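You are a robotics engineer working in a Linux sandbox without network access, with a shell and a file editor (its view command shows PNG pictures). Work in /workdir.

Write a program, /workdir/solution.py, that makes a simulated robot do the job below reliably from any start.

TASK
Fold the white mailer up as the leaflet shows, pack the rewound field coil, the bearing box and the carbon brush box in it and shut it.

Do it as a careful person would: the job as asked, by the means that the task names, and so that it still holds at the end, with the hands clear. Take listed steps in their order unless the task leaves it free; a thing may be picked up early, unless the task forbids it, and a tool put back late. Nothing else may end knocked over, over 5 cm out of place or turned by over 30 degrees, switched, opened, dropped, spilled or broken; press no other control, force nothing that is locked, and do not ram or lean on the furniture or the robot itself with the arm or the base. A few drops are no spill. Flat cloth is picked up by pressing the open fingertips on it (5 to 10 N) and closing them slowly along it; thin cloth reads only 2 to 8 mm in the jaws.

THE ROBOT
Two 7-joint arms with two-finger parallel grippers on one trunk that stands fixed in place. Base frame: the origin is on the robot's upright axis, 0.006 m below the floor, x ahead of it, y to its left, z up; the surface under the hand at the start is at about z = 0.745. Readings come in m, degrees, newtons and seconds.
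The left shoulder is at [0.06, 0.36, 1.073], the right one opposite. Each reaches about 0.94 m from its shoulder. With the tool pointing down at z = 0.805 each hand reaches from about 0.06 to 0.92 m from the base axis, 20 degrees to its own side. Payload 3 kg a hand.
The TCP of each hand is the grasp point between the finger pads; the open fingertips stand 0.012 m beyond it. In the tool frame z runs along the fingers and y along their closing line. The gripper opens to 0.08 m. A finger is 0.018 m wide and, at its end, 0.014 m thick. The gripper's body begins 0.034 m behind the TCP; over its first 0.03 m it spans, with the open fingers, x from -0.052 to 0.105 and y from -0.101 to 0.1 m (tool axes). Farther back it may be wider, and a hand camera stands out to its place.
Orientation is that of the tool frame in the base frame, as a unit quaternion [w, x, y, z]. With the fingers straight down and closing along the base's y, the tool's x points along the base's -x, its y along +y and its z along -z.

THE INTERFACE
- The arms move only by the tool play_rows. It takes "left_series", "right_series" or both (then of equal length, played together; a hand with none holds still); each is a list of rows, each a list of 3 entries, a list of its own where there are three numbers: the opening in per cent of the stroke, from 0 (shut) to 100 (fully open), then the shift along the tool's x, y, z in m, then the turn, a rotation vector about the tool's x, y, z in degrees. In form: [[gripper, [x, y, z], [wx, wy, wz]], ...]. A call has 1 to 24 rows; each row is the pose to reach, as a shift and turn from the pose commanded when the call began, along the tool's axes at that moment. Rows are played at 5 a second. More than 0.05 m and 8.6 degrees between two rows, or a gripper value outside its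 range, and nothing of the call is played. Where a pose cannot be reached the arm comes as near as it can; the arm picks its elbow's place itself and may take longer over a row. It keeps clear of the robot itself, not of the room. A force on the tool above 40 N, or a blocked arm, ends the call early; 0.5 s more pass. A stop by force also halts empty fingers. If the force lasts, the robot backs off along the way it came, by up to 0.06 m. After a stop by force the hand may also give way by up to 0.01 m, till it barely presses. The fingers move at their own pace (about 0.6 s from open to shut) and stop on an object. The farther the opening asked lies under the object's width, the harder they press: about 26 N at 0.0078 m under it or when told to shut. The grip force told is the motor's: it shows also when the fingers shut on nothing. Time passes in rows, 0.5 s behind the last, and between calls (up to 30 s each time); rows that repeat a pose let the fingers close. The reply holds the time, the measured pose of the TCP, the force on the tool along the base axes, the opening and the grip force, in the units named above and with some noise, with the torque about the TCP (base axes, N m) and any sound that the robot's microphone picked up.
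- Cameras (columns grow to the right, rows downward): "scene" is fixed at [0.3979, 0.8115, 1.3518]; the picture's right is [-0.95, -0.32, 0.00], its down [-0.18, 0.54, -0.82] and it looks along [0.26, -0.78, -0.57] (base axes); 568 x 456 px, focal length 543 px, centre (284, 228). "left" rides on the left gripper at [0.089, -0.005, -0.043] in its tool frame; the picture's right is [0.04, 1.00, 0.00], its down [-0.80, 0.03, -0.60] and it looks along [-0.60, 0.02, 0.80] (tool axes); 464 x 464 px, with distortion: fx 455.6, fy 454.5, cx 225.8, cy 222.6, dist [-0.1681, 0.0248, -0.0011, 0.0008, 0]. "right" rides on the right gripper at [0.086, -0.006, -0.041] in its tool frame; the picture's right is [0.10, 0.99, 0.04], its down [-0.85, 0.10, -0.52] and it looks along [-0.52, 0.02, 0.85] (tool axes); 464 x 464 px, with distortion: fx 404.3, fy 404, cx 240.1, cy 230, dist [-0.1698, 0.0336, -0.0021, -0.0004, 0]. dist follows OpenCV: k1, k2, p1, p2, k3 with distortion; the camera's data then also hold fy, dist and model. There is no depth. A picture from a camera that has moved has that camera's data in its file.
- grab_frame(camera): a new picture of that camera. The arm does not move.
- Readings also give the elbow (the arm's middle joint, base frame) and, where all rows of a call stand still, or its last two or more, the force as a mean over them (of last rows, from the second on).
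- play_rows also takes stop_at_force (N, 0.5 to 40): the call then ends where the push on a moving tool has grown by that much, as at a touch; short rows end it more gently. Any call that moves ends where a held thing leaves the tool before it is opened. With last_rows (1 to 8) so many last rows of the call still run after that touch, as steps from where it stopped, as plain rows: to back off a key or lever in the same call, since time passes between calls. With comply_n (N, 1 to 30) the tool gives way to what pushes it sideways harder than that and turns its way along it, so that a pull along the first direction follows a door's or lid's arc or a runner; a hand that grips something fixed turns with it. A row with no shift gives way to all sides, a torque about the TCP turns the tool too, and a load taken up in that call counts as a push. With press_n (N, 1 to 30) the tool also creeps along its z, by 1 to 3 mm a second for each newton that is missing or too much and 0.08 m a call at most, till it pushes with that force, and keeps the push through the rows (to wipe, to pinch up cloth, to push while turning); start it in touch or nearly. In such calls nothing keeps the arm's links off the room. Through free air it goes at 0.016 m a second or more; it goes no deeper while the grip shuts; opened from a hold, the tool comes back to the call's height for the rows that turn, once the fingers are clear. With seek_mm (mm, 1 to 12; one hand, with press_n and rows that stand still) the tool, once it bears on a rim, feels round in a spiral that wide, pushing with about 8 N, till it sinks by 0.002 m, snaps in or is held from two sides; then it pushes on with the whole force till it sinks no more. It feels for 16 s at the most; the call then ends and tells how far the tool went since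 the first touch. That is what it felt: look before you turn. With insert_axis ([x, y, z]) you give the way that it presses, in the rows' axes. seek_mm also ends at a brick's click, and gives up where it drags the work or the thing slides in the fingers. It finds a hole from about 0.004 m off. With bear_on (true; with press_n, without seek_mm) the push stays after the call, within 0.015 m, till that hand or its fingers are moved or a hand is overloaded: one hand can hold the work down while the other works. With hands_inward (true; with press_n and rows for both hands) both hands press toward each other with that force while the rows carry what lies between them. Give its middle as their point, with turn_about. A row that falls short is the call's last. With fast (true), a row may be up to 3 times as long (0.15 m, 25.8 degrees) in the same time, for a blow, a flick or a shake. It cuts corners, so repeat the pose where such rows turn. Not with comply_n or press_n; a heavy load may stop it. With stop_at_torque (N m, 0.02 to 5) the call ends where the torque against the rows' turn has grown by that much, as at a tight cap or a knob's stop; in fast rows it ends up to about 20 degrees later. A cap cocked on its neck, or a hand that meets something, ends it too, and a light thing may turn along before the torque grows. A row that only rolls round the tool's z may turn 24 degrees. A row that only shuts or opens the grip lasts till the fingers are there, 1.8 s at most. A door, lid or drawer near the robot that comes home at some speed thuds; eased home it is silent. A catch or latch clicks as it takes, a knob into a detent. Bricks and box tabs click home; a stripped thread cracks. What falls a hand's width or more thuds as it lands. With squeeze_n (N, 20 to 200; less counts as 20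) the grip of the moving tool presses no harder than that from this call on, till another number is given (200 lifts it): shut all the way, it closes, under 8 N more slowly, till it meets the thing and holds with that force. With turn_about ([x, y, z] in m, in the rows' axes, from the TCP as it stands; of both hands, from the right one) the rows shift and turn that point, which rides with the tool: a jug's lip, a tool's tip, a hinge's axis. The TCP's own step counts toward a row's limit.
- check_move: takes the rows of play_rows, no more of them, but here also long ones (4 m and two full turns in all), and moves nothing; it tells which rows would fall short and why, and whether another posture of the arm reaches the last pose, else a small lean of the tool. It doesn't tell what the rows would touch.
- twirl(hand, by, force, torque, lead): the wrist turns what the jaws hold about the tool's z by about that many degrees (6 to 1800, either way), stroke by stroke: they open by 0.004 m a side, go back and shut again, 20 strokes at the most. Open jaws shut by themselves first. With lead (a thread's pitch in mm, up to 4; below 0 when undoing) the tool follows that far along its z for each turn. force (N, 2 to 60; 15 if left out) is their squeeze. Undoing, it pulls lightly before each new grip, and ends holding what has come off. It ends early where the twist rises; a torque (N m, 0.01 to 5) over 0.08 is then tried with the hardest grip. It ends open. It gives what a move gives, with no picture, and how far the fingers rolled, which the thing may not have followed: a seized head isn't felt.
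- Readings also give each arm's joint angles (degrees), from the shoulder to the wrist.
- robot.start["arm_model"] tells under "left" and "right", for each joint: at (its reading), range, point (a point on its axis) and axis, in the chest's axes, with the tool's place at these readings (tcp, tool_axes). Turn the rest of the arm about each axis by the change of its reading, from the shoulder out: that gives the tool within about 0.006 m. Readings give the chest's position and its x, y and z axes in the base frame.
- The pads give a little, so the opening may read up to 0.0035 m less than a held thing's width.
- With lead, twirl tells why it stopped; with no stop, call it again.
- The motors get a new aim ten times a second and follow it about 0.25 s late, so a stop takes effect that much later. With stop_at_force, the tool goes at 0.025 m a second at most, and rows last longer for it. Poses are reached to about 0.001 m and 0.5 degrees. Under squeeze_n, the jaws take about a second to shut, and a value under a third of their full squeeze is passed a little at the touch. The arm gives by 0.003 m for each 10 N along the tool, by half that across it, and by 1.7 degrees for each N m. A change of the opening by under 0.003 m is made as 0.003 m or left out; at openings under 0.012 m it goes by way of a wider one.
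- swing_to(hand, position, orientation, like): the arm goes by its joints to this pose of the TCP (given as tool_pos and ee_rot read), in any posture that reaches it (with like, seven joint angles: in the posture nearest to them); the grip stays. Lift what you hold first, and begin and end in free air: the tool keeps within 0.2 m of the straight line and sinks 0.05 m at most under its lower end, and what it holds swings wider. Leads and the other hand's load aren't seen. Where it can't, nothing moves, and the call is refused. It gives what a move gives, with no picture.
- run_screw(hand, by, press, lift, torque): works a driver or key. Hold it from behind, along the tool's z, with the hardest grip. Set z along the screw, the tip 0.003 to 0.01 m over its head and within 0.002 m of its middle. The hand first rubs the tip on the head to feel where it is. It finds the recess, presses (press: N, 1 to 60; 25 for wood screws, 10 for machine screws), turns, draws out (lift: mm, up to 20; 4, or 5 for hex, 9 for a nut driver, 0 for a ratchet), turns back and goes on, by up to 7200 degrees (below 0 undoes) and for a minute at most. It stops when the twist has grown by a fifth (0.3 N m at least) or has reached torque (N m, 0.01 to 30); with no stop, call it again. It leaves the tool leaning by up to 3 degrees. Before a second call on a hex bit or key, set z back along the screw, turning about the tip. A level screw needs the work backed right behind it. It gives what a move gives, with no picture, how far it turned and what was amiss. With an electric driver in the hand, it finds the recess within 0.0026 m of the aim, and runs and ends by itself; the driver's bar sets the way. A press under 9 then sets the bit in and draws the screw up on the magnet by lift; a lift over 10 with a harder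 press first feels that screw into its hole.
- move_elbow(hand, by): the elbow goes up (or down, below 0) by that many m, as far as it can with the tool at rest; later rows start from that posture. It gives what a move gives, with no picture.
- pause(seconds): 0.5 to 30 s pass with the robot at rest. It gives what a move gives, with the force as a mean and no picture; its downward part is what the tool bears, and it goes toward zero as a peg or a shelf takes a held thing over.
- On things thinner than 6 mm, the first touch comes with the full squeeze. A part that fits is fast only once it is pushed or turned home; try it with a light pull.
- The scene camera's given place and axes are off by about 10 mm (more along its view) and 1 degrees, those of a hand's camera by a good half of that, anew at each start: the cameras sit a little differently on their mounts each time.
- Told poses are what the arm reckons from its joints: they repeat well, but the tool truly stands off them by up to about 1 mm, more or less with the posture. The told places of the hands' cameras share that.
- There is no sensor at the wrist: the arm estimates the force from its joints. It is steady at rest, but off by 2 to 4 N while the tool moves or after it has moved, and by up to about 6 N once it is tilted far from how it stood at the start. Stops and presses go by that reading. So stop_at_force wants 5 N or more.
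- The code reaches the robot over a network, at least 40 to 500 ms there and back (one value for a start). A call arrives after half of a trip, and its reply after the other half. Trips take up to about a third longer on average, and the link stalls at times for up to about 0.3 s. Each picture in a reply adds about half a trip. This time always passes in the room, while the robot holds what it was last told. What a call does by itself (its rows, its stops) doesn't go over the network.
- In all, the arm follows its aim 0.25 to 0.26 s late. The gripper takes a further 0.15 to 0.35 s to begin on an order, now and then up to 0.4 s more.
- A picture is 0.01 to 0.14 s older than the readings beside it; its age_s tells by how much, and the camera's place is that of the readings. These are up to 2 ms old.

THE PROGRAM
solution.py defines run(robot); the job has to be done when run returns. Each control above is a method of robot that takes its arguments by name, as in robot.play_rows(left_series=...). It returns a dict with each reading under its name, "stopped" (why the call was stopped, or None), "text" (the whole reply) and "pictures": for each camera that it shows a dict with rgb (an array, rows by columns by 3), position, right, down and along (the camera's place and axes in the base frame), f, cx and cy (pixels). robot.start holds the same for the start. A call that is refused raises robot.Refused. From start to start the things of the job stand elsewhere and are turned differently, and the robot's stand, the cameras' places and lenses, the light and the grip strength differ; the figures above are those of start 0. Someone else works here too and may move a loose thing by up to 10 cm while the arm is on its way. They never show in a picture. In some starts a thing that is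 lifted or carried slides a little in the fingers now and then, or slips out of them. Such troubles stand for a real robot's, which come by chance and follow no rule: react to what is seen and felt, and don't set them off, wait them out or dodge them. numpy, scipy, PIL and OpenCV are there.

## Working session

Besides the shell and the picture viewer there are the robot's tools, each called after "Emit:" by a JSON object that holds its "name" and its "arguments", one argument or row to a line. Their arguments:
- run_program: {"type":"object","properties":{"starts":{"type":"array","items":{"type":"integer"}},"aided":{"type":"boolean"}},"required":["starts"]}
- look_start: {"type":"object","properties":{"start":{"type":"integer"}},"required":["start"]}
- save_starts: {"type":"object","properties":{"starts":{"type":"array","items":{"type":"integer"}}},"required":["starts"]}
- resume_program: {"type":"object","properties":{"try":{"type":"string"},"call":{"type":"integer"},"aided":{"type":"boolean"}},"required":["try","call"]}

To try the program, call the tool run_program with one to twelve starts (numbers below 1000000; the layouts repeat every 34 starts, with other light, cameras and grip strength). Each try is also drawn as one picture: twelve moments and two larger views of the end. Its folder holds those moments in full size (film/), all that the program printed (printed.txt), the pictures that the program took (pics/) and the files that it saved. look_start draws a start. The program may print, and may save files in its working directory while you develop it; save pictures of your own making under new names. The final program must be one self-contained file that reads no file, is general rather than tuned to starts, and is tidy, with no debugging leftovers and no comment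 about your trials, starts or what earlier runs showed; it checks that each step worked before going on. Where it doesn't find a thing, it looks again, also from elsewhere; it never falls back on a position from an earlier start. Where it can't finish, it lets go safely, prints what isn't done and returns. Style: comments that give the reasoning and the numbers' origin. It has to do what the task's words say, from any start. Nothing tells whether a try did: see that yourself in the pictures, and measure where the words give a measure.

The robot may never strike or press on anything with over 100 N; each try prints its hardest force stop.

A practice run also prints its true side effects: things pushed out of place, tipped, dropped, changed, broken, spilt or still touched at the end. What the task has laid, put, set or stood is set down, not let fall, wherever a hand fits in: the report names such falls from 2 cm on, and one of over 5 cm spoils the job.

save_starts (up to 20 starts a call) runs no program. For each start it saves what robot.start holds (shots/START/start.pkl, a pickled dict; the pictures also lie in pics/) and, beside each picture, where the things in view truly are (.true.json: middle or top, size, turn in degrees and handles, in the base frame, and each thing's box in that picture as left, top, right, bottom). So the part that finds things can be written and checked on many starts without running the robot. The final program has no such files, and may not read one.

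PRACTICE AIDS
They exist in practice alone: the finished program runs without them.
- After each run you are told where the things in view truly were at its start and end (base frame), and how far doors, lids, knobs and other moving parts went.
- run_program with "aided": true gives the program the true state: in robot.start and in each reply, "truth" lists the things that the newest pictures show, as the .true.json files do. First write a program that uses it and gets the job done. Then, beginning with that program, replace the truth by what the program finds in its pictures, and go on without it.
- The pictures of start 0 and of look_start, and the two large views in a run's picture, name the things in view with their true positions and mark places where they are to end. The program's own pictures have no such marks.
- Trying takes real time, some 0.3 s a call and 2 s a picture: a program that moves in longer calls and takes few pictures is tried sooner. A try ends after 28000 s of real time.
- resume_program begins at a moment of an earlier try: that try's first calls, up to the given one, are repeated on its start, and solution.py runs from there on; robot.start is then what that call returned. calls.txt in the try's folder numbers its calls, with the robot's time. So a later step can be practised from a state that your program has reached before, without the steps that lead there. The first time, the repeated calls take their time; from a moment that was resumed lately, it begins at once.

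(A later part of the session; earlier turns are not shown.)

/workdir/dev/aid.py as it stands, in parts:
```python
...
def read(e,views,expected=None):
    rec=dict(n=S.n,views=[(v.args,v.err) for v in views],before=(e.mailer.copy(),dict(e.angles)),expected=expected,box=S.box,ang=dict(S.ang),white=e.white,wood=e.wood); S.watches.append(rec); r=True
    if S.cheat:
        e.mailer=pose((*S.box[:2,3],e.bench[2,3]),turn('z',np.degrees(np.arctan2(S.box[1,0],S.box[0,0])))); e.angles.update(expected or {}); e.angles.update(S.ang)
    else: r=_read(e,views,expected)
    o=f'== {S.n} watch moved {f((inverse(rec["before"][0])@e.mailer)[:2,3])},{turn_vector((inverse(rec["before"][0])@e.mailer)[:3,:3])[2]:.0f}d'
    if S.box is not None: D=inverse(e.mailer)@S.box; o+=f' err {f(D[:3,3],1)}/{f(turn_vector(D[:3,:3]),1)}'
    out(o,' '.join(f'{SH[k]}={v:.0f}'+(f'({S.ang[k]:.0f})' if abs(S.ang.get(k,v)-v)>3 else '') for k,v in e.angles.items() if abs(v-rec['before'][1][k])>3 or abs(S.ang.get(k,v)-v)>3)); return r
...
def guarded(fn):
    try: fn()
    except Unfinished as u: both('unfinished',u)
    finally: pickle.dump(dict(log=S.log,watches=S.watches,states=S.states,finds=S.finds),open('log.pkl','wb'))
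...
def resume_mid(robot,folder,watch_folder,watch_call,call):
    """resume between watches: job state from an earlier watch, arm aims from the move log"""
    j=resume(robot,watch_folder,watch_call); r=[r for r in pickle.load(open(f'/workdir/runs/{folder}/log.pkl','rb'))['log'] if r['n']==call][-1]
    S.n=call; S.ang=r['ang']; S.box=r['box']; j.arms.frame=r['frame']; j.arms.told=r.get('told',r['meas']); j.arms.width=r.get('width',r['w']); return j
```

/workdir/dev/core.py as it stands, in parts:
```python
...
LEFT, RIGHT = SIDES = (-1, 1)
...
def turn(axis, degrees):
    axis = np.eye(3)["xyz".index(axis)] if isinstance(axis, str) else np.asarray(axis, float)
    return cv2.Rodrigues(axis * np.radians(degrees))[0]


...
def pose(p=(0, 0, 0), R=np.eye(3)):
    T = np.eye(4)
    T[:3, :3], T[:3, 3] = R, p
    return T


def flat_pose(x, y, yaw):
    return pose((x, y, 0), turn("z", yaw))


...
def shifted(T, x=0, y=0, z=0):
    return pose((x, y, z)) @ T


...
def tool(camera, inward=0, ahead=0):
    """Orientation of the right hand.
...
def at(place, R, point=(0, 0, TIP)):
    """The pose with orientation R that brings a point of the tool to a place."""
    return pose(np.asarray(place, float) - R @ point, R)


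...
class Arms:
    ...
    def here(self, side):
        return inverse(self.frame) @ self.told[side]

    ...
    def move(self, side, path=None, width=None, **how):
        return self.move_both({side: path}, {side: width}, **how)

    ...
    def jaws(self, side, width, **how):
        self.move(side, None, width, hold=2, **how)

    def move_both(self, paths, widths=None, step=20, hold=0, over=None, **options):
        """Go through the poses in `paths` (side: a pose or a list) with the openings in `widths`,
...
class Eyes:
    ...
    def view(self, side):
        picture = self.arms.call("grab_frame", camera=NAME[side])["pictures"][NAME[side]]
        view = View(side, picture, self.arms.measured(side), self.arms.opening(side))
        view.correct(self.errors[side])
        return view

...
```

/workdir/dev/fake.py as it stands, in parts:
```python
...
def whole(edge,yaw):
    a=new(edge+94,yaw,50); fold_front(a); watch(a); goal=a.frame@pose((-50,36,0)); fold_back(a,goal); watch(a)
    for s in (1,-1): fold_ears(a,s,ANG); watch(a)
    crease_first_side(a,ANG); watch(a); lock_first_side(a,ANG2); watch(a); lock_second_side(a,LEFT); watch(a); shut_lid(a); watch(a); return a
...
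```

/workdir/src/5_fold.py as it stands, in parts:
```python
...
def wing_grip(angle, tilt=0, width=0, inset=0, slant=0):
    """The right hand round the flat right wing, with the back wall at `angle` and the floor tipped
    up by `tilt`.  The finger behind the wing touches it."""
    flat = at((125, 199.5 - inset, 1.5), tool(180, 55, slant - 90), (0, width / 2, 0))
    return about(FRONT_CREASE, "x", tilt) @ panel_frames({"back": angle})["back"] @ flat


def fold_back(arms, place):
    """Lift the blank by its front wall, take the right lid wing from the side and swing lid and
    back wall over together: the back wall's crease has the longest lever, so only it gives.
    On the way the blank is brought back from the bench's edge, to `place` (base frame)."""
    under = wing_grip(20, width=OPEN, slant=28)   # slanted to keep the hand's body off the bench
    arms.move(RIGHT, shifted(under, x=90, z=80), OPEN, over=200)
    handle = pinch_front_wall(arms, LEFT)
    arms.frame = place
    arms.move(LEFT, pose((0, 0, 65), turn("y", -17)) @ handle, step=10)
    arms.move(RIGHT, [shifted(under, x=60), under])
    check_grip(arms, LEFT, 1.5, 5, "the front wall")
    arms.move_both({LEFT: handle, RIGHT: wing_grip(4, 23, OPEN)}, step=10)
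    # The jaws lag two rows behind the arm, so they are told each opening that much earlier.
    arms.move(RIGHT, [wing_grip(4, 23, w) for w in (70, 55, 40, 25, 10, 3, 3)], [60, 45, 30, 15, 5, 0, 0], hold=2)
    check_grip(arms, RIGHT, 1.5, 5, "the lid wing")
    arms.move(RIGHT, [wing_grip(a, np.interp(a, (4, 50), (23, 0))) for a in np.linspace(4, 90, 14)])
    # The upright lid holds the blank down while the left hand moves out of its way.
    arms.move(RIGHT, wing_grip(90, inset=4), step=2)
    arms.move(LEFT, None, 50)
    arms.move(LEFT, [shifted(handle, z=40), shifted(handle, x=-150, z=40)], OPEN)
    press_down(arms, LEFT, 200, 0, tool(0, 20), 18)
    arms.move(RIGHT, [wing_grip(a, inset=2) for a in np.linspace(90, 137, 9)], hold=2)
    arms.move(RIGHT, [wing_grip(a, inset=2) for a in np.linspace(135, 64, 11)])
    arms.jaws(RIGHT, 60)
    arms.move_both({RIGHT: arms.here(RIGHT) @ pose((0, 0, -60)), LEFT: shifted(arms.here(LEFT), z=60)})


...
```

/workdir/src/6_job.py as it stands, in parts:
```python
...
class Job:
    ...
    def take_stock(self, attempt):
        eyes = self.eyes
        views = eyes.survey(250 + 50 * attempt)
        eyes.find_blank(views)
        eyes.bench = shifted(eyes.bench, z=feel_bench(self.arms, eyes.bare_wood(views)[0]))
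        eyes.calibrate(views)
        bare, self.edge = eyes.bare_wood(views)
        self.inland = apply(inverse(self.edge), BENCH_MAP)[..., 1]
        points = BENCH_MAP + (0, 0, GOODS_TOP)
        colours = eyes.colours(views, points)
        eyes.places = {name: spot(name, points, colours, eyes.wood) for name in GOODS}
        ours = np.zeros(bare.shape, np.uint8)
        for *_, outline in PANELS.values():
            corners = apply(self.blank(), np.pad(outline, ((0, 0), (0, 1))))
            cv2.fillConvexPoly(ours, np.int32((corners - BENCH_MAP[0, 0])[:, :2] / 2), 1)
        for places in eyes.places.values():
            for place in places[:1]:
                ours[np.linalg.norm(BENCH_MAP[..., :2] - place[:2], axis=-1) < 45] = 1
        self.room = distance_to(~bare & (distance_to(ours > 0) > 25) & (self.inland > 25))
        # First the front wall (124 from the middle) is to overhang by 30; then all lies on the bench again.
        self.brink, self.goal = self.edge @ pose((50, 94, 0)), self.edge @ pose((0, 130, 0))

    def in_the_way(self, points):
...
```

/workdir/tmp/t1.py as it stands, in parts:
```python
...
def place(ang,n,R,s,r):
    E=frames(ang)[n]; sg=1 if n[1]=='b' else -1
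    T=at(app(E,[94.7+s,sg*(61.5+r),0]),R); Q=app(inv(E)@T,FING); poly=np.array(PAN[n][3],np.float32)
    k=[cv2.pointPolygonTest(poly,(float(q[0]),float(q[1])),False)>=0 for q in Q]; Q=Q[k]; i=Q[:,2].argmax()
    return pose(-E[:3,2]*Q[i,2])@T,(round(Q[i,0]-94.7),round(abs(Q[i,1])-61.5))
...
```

```bash
cd /workdir && python3 - <<'E'
import re
p='src/5_fold.py'; s=open(p).read()
s=s.replace('''    arms.frame = place
    arms.move(LEFT, pose((0, 0, 65), turn("y", -17)) @ handle, step=10)''','''    # Far out, the right wrist only gets behind the wing if that is turned toward it.
    far = np.interp(place[0, 3], (470, 540), (0, 1))
    arms.frame = place @ flat_pose(50 * far, 0, -17 * far)
    arms.move(LEFT, pose((0, 0, 65), turn("y", -17)) @ handle, step=10)''')
s=s.replace('''    # The upright lid holds the blank down while the left hand moves out of its way.
''','''    arms.frame = place
    arms.move_both({LEFT: handle, RIGHT: wing_grip(90)}, step=8)
    # The upright lid holds the blank down while the left hand moves out of its way.
''')
s=s.replace('''    arms.move_both({RIGHT: arms.here(RIGHT) @ pose((0, 0, -60)), LEFT: shifted(arms.here(LEFT), z=60)})
''','''    arms.move(RIGHT, arms.here(RIGHT) @ pose((0, 0, -60)))
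''')
open(p,'w').write(s)
p='src/6_job.py'; s=open(p).read()
s=s.replace('''        self.brink, self.goal = self.edge @ pose((50, 94, 0)), self.edge @ pose((0, 130, 0))
''','''        self.brink = self.edge @ pose((50, 94, 0))
        self.goal = flat_pose(0, self.edge[1, 3] + np.interp(self.edge[1, 3], (400, 460), (130, 105)), 3)
''')
open(p,'w').write(s)
E
sed -i 's/goal=a.frame@pose((-50,36,0))/goal=pose((0,0,742),turn("z",-90))@flat_pose(0,edge+np.interp(edge,(400,460),(130,105)),3)/' dev/fake.py; ./full False; cd dev; python3 fake.py
```

```text
(280, -6) fold_front:35l q3=164; fold_front:36l q3=163; fold_back:70l q4=171; press_down:93l q4=169; fold_ear:95l q4=170; watch:26l q4=168; crease_first_side:75l q3=164; watch:26r q4=168
(280, 6) fold_front:35l q3=164; fold_front:36l q3=163; fold_back:70l q4=171; press_down:93l q4=169; fold_ear:95l q4=170; watch:26l q4=168; crease_first_side:75l q3=164; watch:26r q4=168
(370, -6) fold_front:32l q7=118; fold_front:34l q7=115
(370, 6) fold_front:31l q7=118; fold_front:32l q7=119; fold_front:34l q7=116
(420, -6) 
(420, 6) 
(460, -6) 
(460, 6) 
```

Emit:
{"name": "run_program", "arguments": {
  "starts": [1,14,5,4],
  "aided": true
}}

```text
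start 1: the program ran to its end; ended at 375 s after 170 calls; force stops 0; side effects: none; picture: runs/064_start1/film.png
truly, at the start (base frame, m): white mailer middle [0.734, 0.108, 0.744], turned 97.0 degrees; rewound field coil middle [0.611, 0.308, 0.752], turned 174.0 degrees; white mailer inside top [0.73, 0.108, 0.746], turned 97.0 degrees; bearing box middle [0.642, -0.301, 0.752], turned -50.0 degrees; carbon brush box middle [0.559, -0.231, 0.751], turned 47.0 degrees; white mailer left lid wing middle [0.564, -0.025, 0.744], turned to -0.0 degrees (shut 90.0, open 0.0); white mailer right lid wing middle [0.536, 0.194, 0.744], turned to -0.0 degrees (shut 90.0, open 0.0); white mailer left back ear middle [0.659, -0.025, 0.744], turned to -0.0 degrees (shut 90.0, open 0.0); white mailer right back ear middle [0.627, 0.218, 0.744], turned to -0.0 degrees (shut 90.0, open 0.0); white mailer tuck flap middle [0.464, 0.073, 0.744], turned to 0.0 degrees (shut 90.0, open 0.0); white mailer lid middle [0.551, 0.084, 0.744], turned to -0.0 degrees (shut 90.0, open 0.0); white mailer left inner wall middle [0.76, -0.089, 0.744], turned to -0.0 degrees (shut 90.0, open 0.0); white mailer left wall top middle [0.755, -0.055, 0.744], turned to -0.0 degrees (shut 90.0, open 0.0); white mailer back wall middle [0.642, 0.096, 0.744], turned to 0.0 degrees (shut 90.0, open 0.0); white mailer left outer wall middle [0.751, -0.021, 0.744], turned to 0.0 degrees (shut 90.0, open 0.0); white mailer right wall top middle [0.713, 0.272, 0.744], turned to -0.0 degrees (shut 90.0, open 0.0)
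truly, at the end (base frame, m): white mailer middle [0.48, -0.002, 0.794], turned -79.0 degrees; rewound field coil middle [0.611, 0.421, 0.752], turned -180.0 degrees; white mailer inside top [0.484, -0.002, 0.791], turned -79.0 degrees; bearing box middle [0.733, -0.332, 0.752], turned -90.0 degrees; carbon brush box middle [0.568, -0.414, 0.751], turned 0.0 degrees; white mailer right front ear middle [0.499, -0.106, 0.859], turned to 68.4 degrees (shut 90.0, open 0.0); white mailer left front ear middle [0.461, 0.1, 0.859], turned to 69.3 degrees (shut 90.0, open 0.0); white mailer right inner wall middle [0.569, -0.156, 0.837], turned to 1.3 degrees (shut 90.0, open 0.0); white mailer right wall top middle [0.544, -0.138, 0.822], turned to 1.3 degrees (shut 90.0, open 0.0); white mailer front wall middle [0.457, -0.007, 0.871], turned to 62.4 degrees (shut 90.0, open 0.0); white mailer right outer wall middle [0.52, -0.117, 0.807], turned to 45.7 degrees (shut 90.0, open 0.0); white mailer left inner wall middle [0.446, 0.194, 0.796], turned to 1.2 degrees (shut 90.0, open 0.0); white mailer left wall top middle [0.451, 0.16, 0.794], turned to 1.1 degrees (shut 90.0, open 0.0); white mailer left outer wall middle [0.457, 0.126, 0.794], turned to 0.4 degrees (shut 90.0, open 0.0); white mailer left back ear middle [0.527, 0.114, 0.77], turned to 68.0 degrees (shut 90.0, open 0.0); white mailer right back ear middle [0.566, -0.095, 0.769], turned to 63.3 degrees (shut 90.0, open 0.0)
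truly, parts that move: white mailer left lid wing turns from 90 (shut) to 0 (open) degrees: -0 at the start, -0 to 1.3 on the way, 1.2 at the end; white mailer right lid wing turns from 90 (shut) to 0 (open) degrees: -0 at the start, -0 to 3.4 on the way, 0.9 at the end; white mailer left back ear turns from 90 (shut) to 0 (open) degrees: -0 at the start, -0.2 to 133.5 on the way, 68 at the end; white mailer right back ear turns from 90 (shut) to 0 (open) degrees: -0 at the start, -0.2 to 124.1 on the way, 63.3 at the end; white mailer tuck flap turns from 90 (shut) to 0 (open) degrees: 0 at the start, 0 to 0 on the way, 0 at the end; white mailer lid turns from 90 (shut) to 0 (open) degrees: -0 at the start, -0 to 5.3 on the way, -0 at the end; white mailer left inner wall turns from 90 (shut) to 0 (open) degrees: -0 at the start, -0 to 3.6 on the way, 1.2 at the end; white mailer left wall top turns from 90 (shut) to 0 (open) degrees: -0 at the start, -0.2 to 4.2 on the way, 1.1 at the end
crease, attempt 1: it did not stay folded
Not done: crease, and all that comes after it.

start 14: the program ran to its end; ended at 104 s after 48 calls; force stops 0; side effects: none; picture: runs/064_start14/film.png
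truly, at the start (base frame, m): white mailer middle [0.563, 0.042, 0.748], turned -65.0 degrees; rewound field coil middle [0.783, -0.068, 0.756], turned 136.0 degrees; white mailer inside top [0.567, 0.044, 0.749], turned -65.0 degrees; bearing box middle [0.547, 0.369, 0.754], turned 136.0 degrees; carbon brush box middle [0.647, -0.248, 0.755], turned 66.0 degrees; white mailer left lid wing middle [0.684, 0.221, 0.748], turned to 0.0 degrees (shut 90.0, open 0.0); white mailer left back ear middle [0.594, 0.192, 0.748], turned to 0.0 degrees (shut 90.0, open 0.0); white mailer left inner wall middle [0.479, 0.222, 0.748], turned to 0.0 degrees (shut 90.0, open 0.0); white mailer left wall top middle [0.493, 0.191, 0.748], turned to 0.0 degrees (shut 90.0, open 0.0); white mailer left outer wall middle [0.508, 0.16, 0.748], turned to 0.0 degrees (shut 90.0, open 0.0); white mailer lid middle [0.73, 0.12, 0.748], turned to -0.0 degrees (shut 90.0, open 0.0); white mailer back wall middle [0.648, 0.082, 0.748], turned to -0.0 degrees (shut 90.0, open 0.0); white mailer tuck flap middle [0.81, 0.158, 0.748], turned to -0.0 degrees (shut 90.0, open 0.0); white mailer right front ear middle [0.532, -0.108, 0.748], turned to -0.0 degrees (shut 90.0, open 0.0); white mailer right inner wall middle [0.648, -0.138, 0.748], turned to 0.0 degrees (shut 90.0, open 0.0); white mailer right wall top middle [0.633, -0.107, 0.748], turned to 0.0 degrees (shut 90.0, open 0.0)
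truly, at the end (base frame, m): white mailer middle [0.563, 0.042, 0.748], turned -65.0 degrees; rewound field coil middle [0.783, -0.068, 0.756], turned 136.0 degrees; white mailer inside top [0.567, 0.044, 0.749], turned -65.0 degrees; bearing box middle [0.547, 0.369, 0.754], turned 136.0 degrees; carbon brush box middle [0.647, -0.248, 0.755], turned 66.0 degrees; white mailer right back ear middle [0.698, -0.03, 0.748], turned to 0.0 degrees (shut 90.0, open 0.0); white mailer right lid wing middle [0.778, 0.021, 0.748], turned to 0.0 degrees (shut 90.0, open 0.0); white mailer right inner wall middle [0.648, -0.138, 0.748], turned to 0.0 degrees (shut 90.0, open 0.0); white mailer right wall top middle [0.633, -0.107, 0.748], turned to 0.0 degrees (shut 90.0, open 0.0); white mailer right outer wall middle [0.618, -0.076, 0.748], turned to 0.0 degrees (shut 90.0, open 0.0); white mailer back wall middle [0.648, 0.082, 0.748], turned to -0.0 degrees (shut 90.0, open 0.0); white mailer lid middle [0.73, 0.12, 0.748], turned to -0.0 degrees (shut 90.0, open 0.0); white mailer tuck flap middle [0.81, 0.158, 0.748], turned to -0.0 degrees (shut 90.0, open 0.0); white mailer right front ear middle [0.532, -0.108, 0.748], turned to -0.0 degrees (shut 90.0, open 0.0); mailer leaflet middle [1.022, 0.095, 0.879], turned -90.0 degrees; white mailer front wall middle [0.479, 0.003, 0.748], turned to 0.0 degrees (shut 90.0, open 0.0)
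truly, parts that move: white mailer left lid wing turns from 90 (shut) to 0 (open) degrees: 0 at the start, 0 to 0 on the way, 0 at the end; white mailer left back ear turns from 90 (shut) to 0 (open) degrees: 0 at the start, 0 to 0 on the way, 0 at the end; white mailer left inner wall turns from 90 (shut) to 0 (open) degrees: 0 at the start, 0 to 0 on the way, 0 at the end; white mailer left wall top turns from 90 (shut) to 0 (open) degrees: 0 at the start, 0 to 0 on the way, 0 at the end; white mailer left outer wall turns from 90 (shut) to 0 (open) degrees: 0 at the start, 0 to 0 on the way, 0 at the end; white mailer lid turns from 90 (shut) to 0 (open) degrees: -0 at the start, -0 to -0 on the way, -0 at the end; white mailer back wall turns from 90 (shut) to 0 (open) degrees: -0 at the start, -0 to -0 on the way, -0 at the end; white mailer tuck flap turns from 90 (shut) to 0 (open) degrees: -0 at the start, -0 to -0 on the way, -0 at the end
setting the rewound field coil aside, attempt 1: the right hand does not hold the rewound field coil
setting the rewound field coil aside, attempt 2: the right hand does not hold the rewound field coil
setting the rewound field coil aside, attempt 3: the right hand does not hold the rewound field coil
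setting the rewound field coil aside, attempt 4: the right hand does not hold the rewound field coil
Not done: setting the rewound field coil aside, and all that comes after it.

start 5: the program ran to its end; ended at 398 s after 180 calls; force stops 0; side effects: mb box right side is still touched; mb box right inner is still touched; mb box right roll is still touched; picture: runs/064_start5/film.png
truly, at the start (base frame, m): white mailer middle [0.415, -0.077, 0.743], turned -65.0 degrees; rewound field coil middle [0.454, 0.406, 0.75], turned 53.0 degrees; white mailer inside top [0.418, -0.075, 0.745], turned -65.0 degrees; bearing box middle [0.374, -0.344, 0.751], turned -121.0 degrees; carbon brush box middle [0.474, -0.284, 0.753], turned 17.0 degrees; white mailer right inner wall middle [0.497, -0.258, 0.743], turned to 0.0 degrees (shut 90.0, open 0.0); white mailer right wall top middle [0.483, -0.226, 0.743], turned to -0.0 degrees (shut 90.0, open 0.0); white mailer right outer wall middle [0.469, -0.195, 0.743], turned to -0.0 degrees (shut 90.0, open 0.0); white mailer right front ear middle [0.382, -0.226, 0.743], turned to -0.0 degrees (shut 90.0, open 0.0); white mailer right back ear middle [0.549, -0.15, 0.743], turned to 0.0 degrees (shut 90.0, open 0.0); white mailer left lid wing middle [0.537, 0.101, 0.743], turned to 0.0 degrees (shut 90.0, open 0.0); white mailer left back ear middle [0.447, 0.073, 0.743], turned to 0.0 degrees (shut 90.0, open 0.0); white mailer right lid wing middle [0.629, -0.1, 0.743], turned to 0.0 degrees (shut 90.0, open 0.0); white mailer lid middle [0.582, 0.0, 0.743], turned to -0.0 degrees (shut 90.0, open 0.0); white mailer left wall top middle [0.346, 0.073, 0.743], turned to 0.0 degrees (shut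 90.0, open 0.0); white mailer left outer wall middle [0.36, 0.042, 0.743], turned to 0.0 degrees (shut 90.0, open 0.0)
truly, at the end (base frame, m): white mailer middle [0.396, -0.012, 0.792], turned -87.0 degrees; rewound field coil middle [0.455, 0.418, 0.75], turned 0.0 degrees; white mailer inside top [0.4, -0.012, 0.792], turned -87.0 degrees; bearing box middle [0.375, -0.418, 0.751], turned -90.0 degrees; carbon brush box middle [0.486, -0.411, 0.75], turned 0.0 degrees; white mailer right inner wall middle [0.411, -0.085, 0.843], turned to 111.6 degrees (shut 90.0, open 0.0); white mailer right outer wall middle [0.409, -0.104, 0.839], turned to 89.3 degrees (shut 90.0, open 0.0); white mailer right wall top middle [0.419, -0.096, 0.87], turned to 43.8 degrees (shut 90.0, open 0.0); white mailer right back ear middle [0.447, -0.1, 0.829], turned to 89.4 degrees (shut 90.0, open 0.0); white mailer right front ear middle [0.373, -0.099, 0.851], turned to 89.4 degrees (shut 90.0, open 0.0); white mailer left wall top middle [0.389, 0.151, 0.766], turned to 0.9 degrees (shut 90.0, open 0.0); white mailer left inner wall middle [0.388, 0.185, 0.762], turned to 1.0 degrees (shut 90.0, open 0.0); white mailer left outer wall middle [0.391, 0.116, 0.77], turned to 2.1 degrees (shut 90.0, open 0.0); white mailer left front ear middle [0.358, 0.103, 0.816], turned to 54.4 degrees (shut 90.0, open 0.0); white mailer left back ear middle [0.442, 0.101, 0.792], turned to 57.8 degrees (shut 90.0, open 0.0); white mailer back wall middle [0.468, -0.007, 0.803], turned to 81.4 degrees (shut 90.0, open 0.0)
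truly, parts that move: white mailer right inner wall turns from 90 (shut) to 0 (open) degrees: 0 at the start, 0 to 122.4 on the way, 111.6 at the end; white mailer right wall top turns from 90 (shut) to 0 (open) degrees: -0 at the start, -0.2 to 54.9 on the way, 43.8 at the end; white mailer right outer wall turns from 90 (shut) to 0 (open) degrees: -0 at the start, -0 to 90.8 on the way, 89.3 at the end; white mailer right front ear turns from 90 (shut) to 0 (open) degrees: -0 at the start, -0.7 to 132.1 on the way, 89.4 at the end; white mailer right back ear turns from 90 (shut) to 0 (open) degrees: 0 at the start, -0.9 to 124.4 on the way, 89.4 at the end; white mailer left lid wing turns from 90 (shut) to 0 (open) degrees: 0 at the start, -11.2 to 1.3 on the way, -0.9 at the end; white mailer left back ear turns from 90 (shut) to 0 (open) degrees: 0 at the start, -0.4 to 142.9 on the way, 57.8 at the end; white mailer right lid wing turns from 90 (shut) to 0 (open) degrees: 0 at the start, 0 to 3.1 on the way, 0 at the end
lock1, attempt 1: the right hand does not hold its side wall
Not done: lock1, and all that comes after it.

start 4: the program ran to its end; ended at 717 s after 291 calls; force stops 0; side effects: none; picture: runs/064_start4/film.png
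truly, at the start (base frame, m): white mailer middle [0.463, 0.027, 0.736], turned -60.0 degrees; rewound field coil middle [0.479, 0.279, 0.743], turned 36.0 degrees; white mailer inside top [0.466, 0.029, 0.737], turned -60.0 degrees; bearing box middle [0.574, -0.281, 0.743], turned 50.0 degrees; carbon brush box middle [0.467, -0.427, 0.744], turned 14.0 degrees; white mailer back wall middle [0.544, 0.073, 0.736], turned to -0.0 degrees (shut 90.0, open 0.0); white mailer left back ear middle [0.482, 0.179, 0.736], turned to 0.0 degrees (shut 90.0, open 0.0); white mailer lid middle [0.623, 0.118, 0.736], turned to -0.0 degrees (shut 90.0, open 0.0); white mailer left lid wing middle [0.57, 0.214, 0.736], turned to 0.0 degrees (shut 90.0, open 0.0); white mailer left outer wall middle [0.399, 0.14, 0.736], turned to 0.0 degrees (shut 90.0, open 0.0); white mailer left wall top middle [0.382, 0.17, 0.736], turned to 0.0 degrees (shut 90.0, open 0.0); white mailer left inner wall middle [0.365, 0.2, 0.736], turned to 0.0 degrees (shut 90.0, open 0.0); white mailer right back ear middle [0.603, -0.034, 0.736], turned to 0.0 degrees (shut 90.0, open 0.0); white mailer tuck flap middle [0.7, 0.161, 0.736], turned to -0.0 degrees (shut 90.0, open 0.0); white mailer right lid wing middle [0.679, 0.022, 0.736], turned to 0.0 degrees (shut 90.0, open 0.0); white mailer front wall middle [0.382, -0.019, 0.736], turned to 0.0 degrees (shut 90.0, open 0.0)
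truly, at the end (base frame, m): white mailer right wall top middle [0.427, -0.092, 0.799], turned to 88.8 degrees (shut 90.0, open 0.0); white mailer left wall top middle [0.421, 0.098, 0.799], turned to 89.8 degrees (shut 90.0, open 0.0); white mailer left lid wing middle [0.421, 0.089, 0.774], turned to 93.9 degrees (shut 90.0, open 0.0); white mailer right lid wing middle [0.427, -0.079, 0.774], turned to 102.7 degrees (shut 90.0, open 0.0); white mailer right outer wall middle [0.427, -0.095, 0.768], turned to 89.6 degrees (shut 90.0, open 0.0); white mailer left outer wall middle [0.421, 0.102, 0.768], turned to 89.6 degrees (shut 90.0, open 0.0); white mailer right inner wall middle [0.427, -0.088, 0.768], turned to 90.6 degrees (shut 90.0, open 0.0); white mailer left inner wall middle [0.421, 0.094, 0.768], turned to 89.6 degrees (shut 90.0, open 0.0); white mailer lid middle [0.424, 0.003, 0.797], turned to 90.5 degrees (shut 90.0, open 0.0); white mailer tuck flap middle [0.365, 0.001, 0.767], turned to 89.1 degrees (shut 90.0, open 0.0); white mailer front wall middle [0.362, 0.001, 0.767], turned to 89.2 degrees (shut 90.0, open 0.0); white mailer back wall middle [0.485, 0.005, 0.768], turned to 91.2 degrees (shut 90.0, open 0.0)
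truly, parts that move: white mailer back wall turns from 90 (shut) to 0 (open) degrees: -0 at the start, -0 to 91.2 on the way, 91.2 at the end; white mailer left back ear turns from 90 (shut) to 0 (open) degrees: 0 at the start, 0 to 161 on the way, 89.6 at the end; white mailer lid turns from 90 (shut) to 0 (open) degrees: -0 at the start, -0.9 to 90.5 on the way, 90.5 at the end; white mailer left lid wing turns from 90 (shut) to 0 (open) degrees: 0 at the start, -1.7 to 172 on the way, 93.9 at the end; white mailer left outer wall turns from 90 (shut) to 0 (open) degrees: 0 at the start, -1.9 to 90.4 on the way, 89.6 at the end; white mailer left wall top turns from 90 (shut) to 0 (open) degrees: 0 at the start, -0.1 to 99.6 on the way, 89.8 at the end; white mailer left inner wall turns from 90 (shut) to 0 (open) degrees: 0 at the start, 0 to 108.5 on the way, 89.6 at the end; white mailer right back ear turns from 90 (shut) to 0 (open) degrees: 0 at the start, -0.7 to 127 on the way, 89.6 at the end
```

```bash
cd /workdir && ./sm 4; awk '{k=($1 ~ /^[0-9]+$/)?$1:$2; if (k+0>=148) print}' runs/064_start1/out.txt | cut -c1-200; echo; awk '{k=($1 ~ /^[0-9]+$/)?$1:$2; if (k+0>=127) print}' runs/064_start5/out.txt | cut -c1-200; echo; grep -v "views_from" runs/064_start14/out.txt | head -24
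```

```text
/workdir/runs/064_start1/
== 90 watch moved 0,0,0d err 0.0,0.8,-0.3/0.0,0.0,0.0 
== 102 watch moved 0,2,-0d err -0.9,0.9,-0.3/0.0,0.0,0.2 F=69
== 125 watch moved -1,-3,1d err -0.2,1.1,-0.3/0.0,0.0,0.3 B=64
== 138 watch moved -1,1,0d err 0.4,0.9,-0.3/0.0,0.0,0.1 F=61 B=54 rfe=72(68) rbe=66
== 151 watch moved 1,1,-0d err -0.1,0.9,-0.3/0.0,0.0,0.2 F=56 lfe=73(70) lbe=71 rfe=71(68) rbe=67(63)
== 166 watch moved 0,0,0d err -0.6,-57.9,50.2/-53.2,-3.2,6.3 F=56(62) lfe=73(69) rfe=71(68) rbe=67(63) ro=0(46)
## crease, attempt 1: it did not stay folded
## Not done: crease, and all that comes after it.
/workdir/runs/064_start4/
== 66 watch moved 0,0,-0d err 0.3,0.9,-0.5/0.0,0.0,0.1 
== 79 watch moved -1,2,-0d err 0.9,0.9,-0.5/0.0,0.0,0.1 F=70
== 102 watch moved -1,-4,-0d err 1.3,0.6,-0.5/0.0,0.0,0.1 B=64
== 115 watch moved 0,1,0d err 1.7,1.1,-0.5/0.0,0.0,-0.2 F=64 B=52 rfe=72(69) rbe=68
== 128 watch moved 0,0,-0d err 0.8,0.7,-0.5/0.0,0.0,-0.1 F=60 lfe=74(70) lbe=59(68)
== 144 watch moved -2,-1,0d err 0.9,0.5,-0.5/0.0,0.0,0.5 F=70 lfe=75(70) lbe=62(68) rfe=73(70) ro=48
   ! 168 {'heard': 'click, click'}
== 179 watch moved 3,1,-1d err 0.8,0.6,-0.5/0.0,0.0,0.6 F=95(91) B=89 lfe=70(67) lbe=65(61) rfe=90 rbe=90 ro=90 rt=90 ri=90
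   ! 205 {'heard': 'click, click'}
== 216 watch moved -3,-1,1d err 1.1,0.7,-0.5/0.0,0.0,0.4 F=94(89) lfe=90 lbe=90 lo=91 lt=90 li=90
== 257 watch moved 0,0,-0d err 0.2,0.8,-0.5/0.0,0.0,0.4 F=94(89)
== 291 watch moved 0,5,-2d err -0.3,-1.2,-0.5/0.0,0.0,0.0 B=93 L=88 T=144(89) lw=158(94) rw=100(103)
/workdir/runs/064_start5/
== 76 watch moved 0,0,-0d err -0.6,-0.6,0.4/0.0,0.0,-0.2 
== 89 watch moved 0,0,-0d err -0.8,-0.4,0.4/0.0,0.0,-0.2 F=68
== 112 watch moved -1,-1,0d err -0.9,-0.2,0.4/0.0,0.0,-0.4 B=64
== 125 watch moved -1,0,0d err -0.2,0.2,0.4/0.0,0.0,-0.5 F=62 B=52 rfe=72(69) rbe=64
== 138 watch moved 0,0,-0d err -0.4,-0.6,0.4/0.0,0.0,-0.4 F=57 lfe=73 lbe=77
== 153 watch moved -2,-1,0d err 0.4,-0.6,0.4/0.0,0.0,0.3 F=69 lfe=73(70) lbe=78(74) rfe=72(69) ro=47
## lock1, attempt 1: the right hand does not hold its side wall
## Not done: lock1, and all that comes after it.
/workdir/runs/064_start14/
## setting the rewound field coil aside, attempt 1: the right hand does not hold the rewound field coil
## setting the rewound field coil aside, attempt 2: the right hand does not hold the rewound field coil
## setting the rewound field coil aside, attempt 3: the right hand does not hold the rewound field coil
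## setting the rewound field coil aside, attempt 4: the right hand does not hold the rewound field coil
## Not done: setting the rewound field coil aside, and all that comes after it.
149 views_from:77 L[-168,-30,299 F2,-1,2 g80.0] R[169,-30,298 F1,1,-1 g80.0] box 1,1,0/0,0,0 
== 151 watch moved 1,1,-0d err -0.1,0.9,-0.3/0.0,0.0,0.2 F=56 lfe=73(70) lbe=71 rfe=71(68) rbe=67(63)
152 pinch_front_wall:11 L[-55,-79,38 F1,0,-1 g69.8] box 0,1,0/0,0,0 
153 pinch_front_wall:12 L[-55,-79,38 F1,1,-1 g2.3/45N] box 0,0,0/0,0,0 F=64
155 get_under_side:24 R[260,0,36 F0,2,4 g0.0/35N] box 0,0,0/-1,0,-1 
156 get_under_side:25 L[-61,-79,73 F-3,-1,0 g2.3/45N] box 1,-2,34/-10,-10,-1 lo=4 F=54
157 get_under_side:26 R[206,0,32 F2,2,2 g0.0/35N] box 2,-2,34/-10,-10,-1 
158 get_under_side:27 L[-55,-79,38 F-3,0,-1 g2.3/45N] box -1,0,1/0,0,0 lo=1 F=64 ri=6 rt=6 ro=15
159 raise_side:33 R[104,0,94 F2,2,2 g0.0/34N] box -1,0,0/0,0,0 rbe=92 ro=91 rfe=92
160 crease_first_side:75 L[-56,-74,40 F-4,1,0 g2.3/45N] box -2,1,1/0,0,1 F=71
161 crease_first_side:76 R[256,0,86 F1,3,1 g0.0/35N] box -1,0,0/0,0,0 ri=1 rt=1 ro=46 rfe=70
162 crease_first_side:77 L[-55,-74,40 F-2,0,-1 g40.6] box -2,17,3/-3,0,1 rbe=64
163 crease_first_side:78 L[-55,-94,96 F-2,-1,1 g40.6] box -1,-33,30/-29,0,0 F=64
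164 views_from:77 L[-168,-30,298 F-1,0,0 g80.0] R[169,-30,298 F1,2,2 g80.0] box -1,-58,50/-53,-3,6 
== 166 watch moved 0,0,0d err -0.6,-57.9,50.2/-53.2,-3.2,6.3 F=56(62) lfe=73(69) rfe=71(68) rbe=67(63) ro=0(46)
167 let_go:28 L[-168,-30,298 F-1,-1,0 g80.0] 
168 let_go:28 L[-175,-30,368 F1,0,1 g80.0] 
169 let_go:28 R[169,-30,298 F1,2,2 g80.0] 
170 let_go:28 R[175,-30,368 F0,2,0 g80.0] 

127 press_down:94 R[200,1,7 F-4,-5,28 g79.9] 
129 fold_ear:95 L[-133,104,12 F-1,0,-4 g0.0/26N] 
130 fold_ear:96 L[-71,56,48 F-3,-1,-2 g0.0/26N] box 0,0,1/0,1,0 lbe=143 B=56
131 fold_ear:97 L[-178,60,95 F0,1,-3 g0.0/27N] box 0,0,0/0,0,0 lbe=74
132 fold_ear:95 L[-134,-103,21 F-3,-2,-1 g0.0/27N] lfe=7
133 fold_ear:96 L[-72,-48,48 F-2,1,-2 g0.0/26N] lfe=135 F=57
134 fold_ear:97 L[-179,-55,94 F0,0,-3 g0.0/27N] lfe=70
136 views_from:77 L[-169,-30,298 F0,-1,-1 g79.6] R[169,-30,298 F0,1,-1 g79.9] 
== 138 watch moved 0,0,-0d err -0.4,-0.6,0.4/0.0,0.0,-0.4 F=57 lfe=73 lbe=77
139 pinch_front_wall:11 L[-55,-79,38 F0,-2,2 g69.7] box 0,-1,0/0,0,0 
140 pinch_front_wall:12 L[-56,-79,38 F0,-2,2 g2.9/33N] box -1,-2,0/0,0,0 F=65
142 get_under_side:24 R[260,0,36 F0,0,1 g0.0/26N] 
143 get_under_side:25 L[-61,-79,73 F1,-2,-2 g2.9/34N] box 1,-3,36/-9,-10,-1 lo=4 F=56
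144 get_under_side:26 R[204,0,31 F2,1,0 g0.0/26N] box 1,-3,35/-9,-10,-1 
145 get_under_side:27 L[-56,-79,39 F1,-1,2 g2.9/34N] box -1,-2,2/0,-1,0 lo=1 F=65 ri=6 rt=6 ro=14
146 raise_side:33 R[103,1,94 F2,0,1 g0.0/26N] box -1,-2,1/0,0,0 rfe=92 ro=91 rbe=91
147 crease_first_side:75 L[-56,-75,39 F-1,0,0 g2.9/34N] box -3,-2,0/0,0,0 F=71
148 crease_first_side:76 R[255,0,85 F-2,-2,-1 g0.0/27N] box -2,-1,0/0,0,0 ri=1 rfe=70 rt=1 ro=46
149 crease_first_side:77 L[-56,-75,40 F0,-1,0 g40.0] box -1,-1,0/0,0,0 
150 crease_first_side:78 L[-55,-94,96 F0,-1,-1 g40.0] rbe=64
151 views_from:77 L[-169,-30,298 F1,-2,0 g79.9] R[169,-30,299 F1,0,-1 g79.7] box -1,-1,0/0,0,1 
== 153 watch moved -2,-1,0d err 0.4,-0.6,0.4/0.0,0.0,0.3 F=69 lfe=73(70) lbe=78(74) rfe=72(69) ro=47
155 lock_first_side:99 L[-88,18,84 F-2,-1,-3 g79.9] R[244,0,31 F0,1,1 g0.0/27N] box 0,0,0/0,0,0 
156 bear_down:38 L[-88,18,81 F-1,-1,-4 g79.9] 
157 bear_down:38 L[-88,18,77 F0,0,-3 g79.9] 
158 bear_down:38 L[-88,18,75 F-1,0,0 g79.7] 
159 bear_down:38 L[-88,19,74 F-2,1,8 g79.7] box 0,0,1/-1,0,0 
160 bear_down:38 L[-88,19,74 F-3,0,11 g79.7] 
161 lock_first_side:5 L[-89,-2,71 F-5,1,11 g79.7] box 0,0,0/0,0,0 lw=-3 lbe=72 B=71 ro=39
163 raise_side:33 R[104,1,94 F1,1,0 g0.0/27N] ri=5 rfe=92 rt=6 ro=91 rbe=92
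164 lock_first_side:13 L[-89,-1,70 F-4,-2,13 g65.5] box 1,-1,0/0,0,0 lw=-11 B=76 F=76
165 bear_down:38 L[-89,-1,70 F-4,1,9 g65.7] 
166 lock_first_side:13 L[-89,-1,68 F-4,-1,10 g52.4] box 0,0,0/0,0,-1 lw=-0 B=73 F=80
167 lock_first_side:13 L[-88,-1,66 F-2,-1,14 g38.3] box -1,1,0/0,0,-1 F=85
168 bear_down:38 L[-89,-1,66 F-3,-2,11 g38.5] 
169 roll_over:45 R[124,0,93 F-1,0,1 g46.3] box 0,0,1/0,0,-2 rt=13
170 roll_over:47 R[81,1,53 F1,1,6 g46.3] box 0,0,0/0,0,-2 lbe=69 ri=84 rt=36
171 roll_over:49 R[76,4,39 F-2,-3,36 g47.2/2N] ri=104 rt=28
172 press_tabs_home:57 L[-89,-1,66 F-3,0,5 g38.9] R[81,4,35 F-13,-1,27 g46.1/34N] ri=113
173 press_tabs_home:57 R[90,4,34 F-10,-1,19 g44.8/34N] box 8,-1,0/0,0,-1 lbe=61 B=76 lfe=62 F=81 rt=32
174 press_tabs_home:61 R[91,4,34 F-5,-2,18 g30.8/30N] 
175 press_tabs_home:62 R[92,4,35 F-3,-1,18 g27.9/28N] rt=36
176 press_tabs_home:63 R[94,4,34 F-1,0,20 g23.9/28N] B=79 rt=40
177 let_go:28 L[-90,-1,66 F-4,0,1 g53.5] R[96,4,33 F4,0,18 g19.3/25N] box 8,0,0/0,0,-1 lbe=55 lfe=54 ri=116 rt=46
178 let_go:28 L[-155,0,82 F1,0,-4 g54.4] R[95,3,30 F4,-1,12 g9.7/17N] box 2,-2,0/0,0,-1 B=81 ri=122 rt=55
179 let_go:28 R[95,3,30 F-1,-1,1 g24.5] box 9,-3,0/0,0,0 ri=113 rt=45
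180 let_go:28 R[95,-8,96 F0,1,-2 g24.7] box 14,-21,49/-17,-10,-3 

== 9 calibrate at -40,562,25d err -1.7,2.1,1.5/0.1
10 feel_bench:92 L[-420,400,318 F-1,-2,0 g80.0] R[190,476,40 F2,1,1 g0.0/28N] box -2,2,2/0,0,0 
11 feel_bench:93 R[191,476,18 F0,-2,2 g0.0/28N] 
12 feel_bench:94 R[190,475,77 F0,0,0 g0.0/28N] 
== 12 calibrate at -39,563,25d err -2.4,1.3,-16.7/0.4
13 look_at:22 L[-420,400,318 F0,-1,-2 g80.0] R[73,668,250 F-1,0,0 g79.6] box -2,1,-17/0,0,0 
== 14 look field 67,774,47 err -1,-9,1d
15 pick_up:43 R[68,774,31 F0,2,2 g67.6] 
16 pick_up:44 R[68,774,10 F1,0,3 g67.6] 
17 pick_up:46 R[68,774,10 F1,0,3 g0.0/31N] 
## setting the rewound field coil aside, attempt 1: the right hand does not hold the rewound field coil
18 let_go:28 L[-420,400,318 F0,0,1 g80.0] 
19 let_go:28 L[-420,400,388 F0,-1,-1 g80.0] 
20 let_go:28 R[68,774,10 F1,-1,3 g15.0] 
21 let_go:28 R[67,765,79 F0,0,1 g15.0] 
22 look_at:22 L[-420,400,318 F0,0,0 g80.0] R[67,666,250 F-2,-1,1 g80.0] 
== 23 look field 67,773,47 err -1,-10,1d
24 pick_up:43 R[68,774,32 F0,-2,3 g67.9] 
25 pick_up:44 R[67,774,10 F-1,-1,2 g67.9] 
26 pick_up:46 R[67,774,10 F-1,-1,2 g0.0/33N] 
## setting the rewound field coil aside, attempt 2: the right hand does not hold the rewound field coil
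27 let_go:28 L[-420,400,318 F-1,0,0 g80.0] 
28 let_go:28 L[-421,400,388 F-1,-2,0 g80.0] 
29 let_go:28 R[67,774,10 F-1,-1,2 g15.0] 
```

```bash
cd /workdir && cat > solution.py <<'E'
import sys; sys.path.insert(0,'/workdir/dev')
import core, aid
from core import *
def run(robot):
    aid.S.cheat=True
    j=aid.resume_mid(robot,'064_start1','064_start1',151,161); a=j.arms
    def go():
        a.move(RIGHT,at((60,-60,75),tool(150,62)),80,over=120,hold=1)
        j.eyes.view(LEFT); j.eyes.view(RIGHT)
        a.jaws(LEFT,14)
        j.eyes.view(LEFT); j.eyes.view(RIGHT)
        a.jaws(LEFT,40)
        j.eyes.view(LEFT); j.eyes.view(RIGHT)
    aid.guarded(go)
E
```

```text
(no output)
```

Emit:
{"name": "resume_program", "arguments": {
  "try": "064_start1",
  "call": 161,
  "aided": true
}}

```text
start 1: the program ran to its end; ended at 365 s after 9 calls; force stops 0; side effects: none; picture: runs/065_start1/film.png
truly, at the start (base frame, m): white mailer middle [0.734, 0.108, 0.744], turned 97.0 degrees; rewound field coil middle [0.611, 0.308, 0.752], turned 174.0 degrees; white mailer inside top [0.73, 0.108, 0.746], turned 97.0 degrees; bearing box middle [0.642, -0.301, 0.752], turned -50.0 degrees; carbon brush box middle [0.559, -0.231, 0.751], turned 47.0 degrees; white mailer left lid wing middle [0.564, -0.025, 0.744], turned to -0.0 degrees (shut 90.0, open 0.0); white mailer right lid wing middle [0.536, 0.194, 0.744], turned to -0.0 degrees (shut 90.0, open 0.0); white mailer left back ear middle [0.659, -0.025, 0.744], turned to -0.0 degrees (shut 90.0, open 0.0); white mailer right back ear middle [0.627, 0.218, 0.744], turned to -0.0 degrees (shut 90.0, open 0.0); white mailer tuck flap middle [0.464, 0.073, 0.744], turned to 0.0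 degrees (shut 90.0, open 0.0); white mailer lid middle [0.551, 0.084, 0.744], turned to -0.0 degrees (shut 90.0, open 0.0); white mailer left inner wall middle [0.76, -0.089, 0.744], turned to -0.0 degrees (shut 90.0, open 0.0); white mailer left wall top middle [0.755, -0.055, 0.744], turned to -0.0 degrees (shut 90.0, open 0.0); white mailer back wall middle [0.642, 0.096, 0.744], turned to 0.0 degrees (shut 90.0, open 0.0); white mailer left outer wall middle [0.751, -0.021, 0.744], turned to 0.0 degrees (shut 90.0, open 0.0); white mailer right wall top middle [0.713, 0.272, 0.744], turned to -0.0 degrees (shut 90.0, open 0.0)
truly, at the end (base frame, m): white mailer middle [0.542, 0.002, 0.744], turned -86.0 degrees; rewound field coil middle [0.611, 0.421, 0.752], turned -180.0 degrees; white mailer inside top [0.546, 0.003, 0.746], turned -86.0 degrees; bearing box middle [0.733, -0.332, 0.752], turned -90.0 degrees; carbon brush box middle [0.568, -0.414, 0.751], turned 0.0 degrees; white mailer right front ear middle [0.501, -0.106, 0.782], turned to 68.3 degrees (shut 90.0, open 0.0); white mailer front wall middle [0.469, -0.003, 0.773], turned to 68.9 degrees (shut 90.0, open 0.0); white mailer left front ear middle [0.486, 0.103, 0.782], turned to 69.3 degrees (shut 90.0, open 0.0); white mailer right outer wall middle [0.551, -0.12, 0.765], turned to 40.7 degrees (shut 90.0, open 0.0); white mailer left outer wall middle [0.532, 0.132, 0.745], turned to 0.4 degrees (shut 90.0, open 0.0); white mailer right inner wall middle [0.555, -0.171, 0.811], turned to 0.7 degrees (shut 90.0, open 0.0); white mailer right back ear middle [0.61, -0.1, 0.783], turned to 63.4 degrees (shut 90.0, open 0.0); white mailer left wall top middle [0.529, 0.167, 0.745], turned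 to 1.2 degrees (shut 90.0, open 0.0); white mailer left back ear middle [0.593, 0.112, 0.784], turned to 68.1 degrees (shut 90.0, open 0.0); white mailer back wall middle [0.622, 0.008, 0.77], turned to 53.0 degrees (shut 90.0, open 0.0); white mailer left inner wall middle [0.527, 0.201, 0.747], turned to 1.2 degrees (shut 90.0, open 0.0)
truly, parts that move: white mailer left lid wing turns from 90 (shut) to 0 (open) degrees: -0 at the start, -0 to 1.3 on the way, 1.2 at the end; white mailer right lid wing turns from 90 (shut) to 0 (open) degrees: -0 at the start, -0 to 3.4 on the way, 0.9 at the end; white mailer left back ear turns from 90 (shut) to 0 (open) degrees: -0 at the start, -0.2 to 133.5 on the way, 68.1 at the end; white mailer right back ear turns from 90 (shut) to 0 (open) degrees: -0 at the start, -0.2 to 124.1 on the way, 63.4 at the end; white mailer tuck flap turns from 90 (shut) to 0 (open) degrees: 0 at the start, 0 to 0 on the way, 0 at the end; white mailer lid turns from 90 (shut) to 0 (open) degrees: -0 at the start, -0 to 5.3 on the way, -0 at the end; white mailer left inner wall turns from 90 (shut) to 0 (open) degrees: -0 at the start, -0 to 3.6 on the way, 1.2 at the end; white mailer left wall top turns from 90 (shut) to 0 (open) degrees: -0 at the start, -0.2 to 4.2 on the way, 1.2 at the end
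```

```bash
cd /workdir && ./last; ./show c2 0,1,4,5 s1.2
```

```text
/workdir/runs/065_start1/
162 go:8 R[60,-60,75 F1,2,4 g79.6] box -1,0,0/0,0,0 F=71 ro=41
165 go:10 L[-55,-74,40 F-2,0,0 g14.4] box -1,5,0/0,0,1 
168 go:12 L[-55,-74,40 F-2,0,0 g40.6] 
/workdir/runs/065_start1/ 4
```

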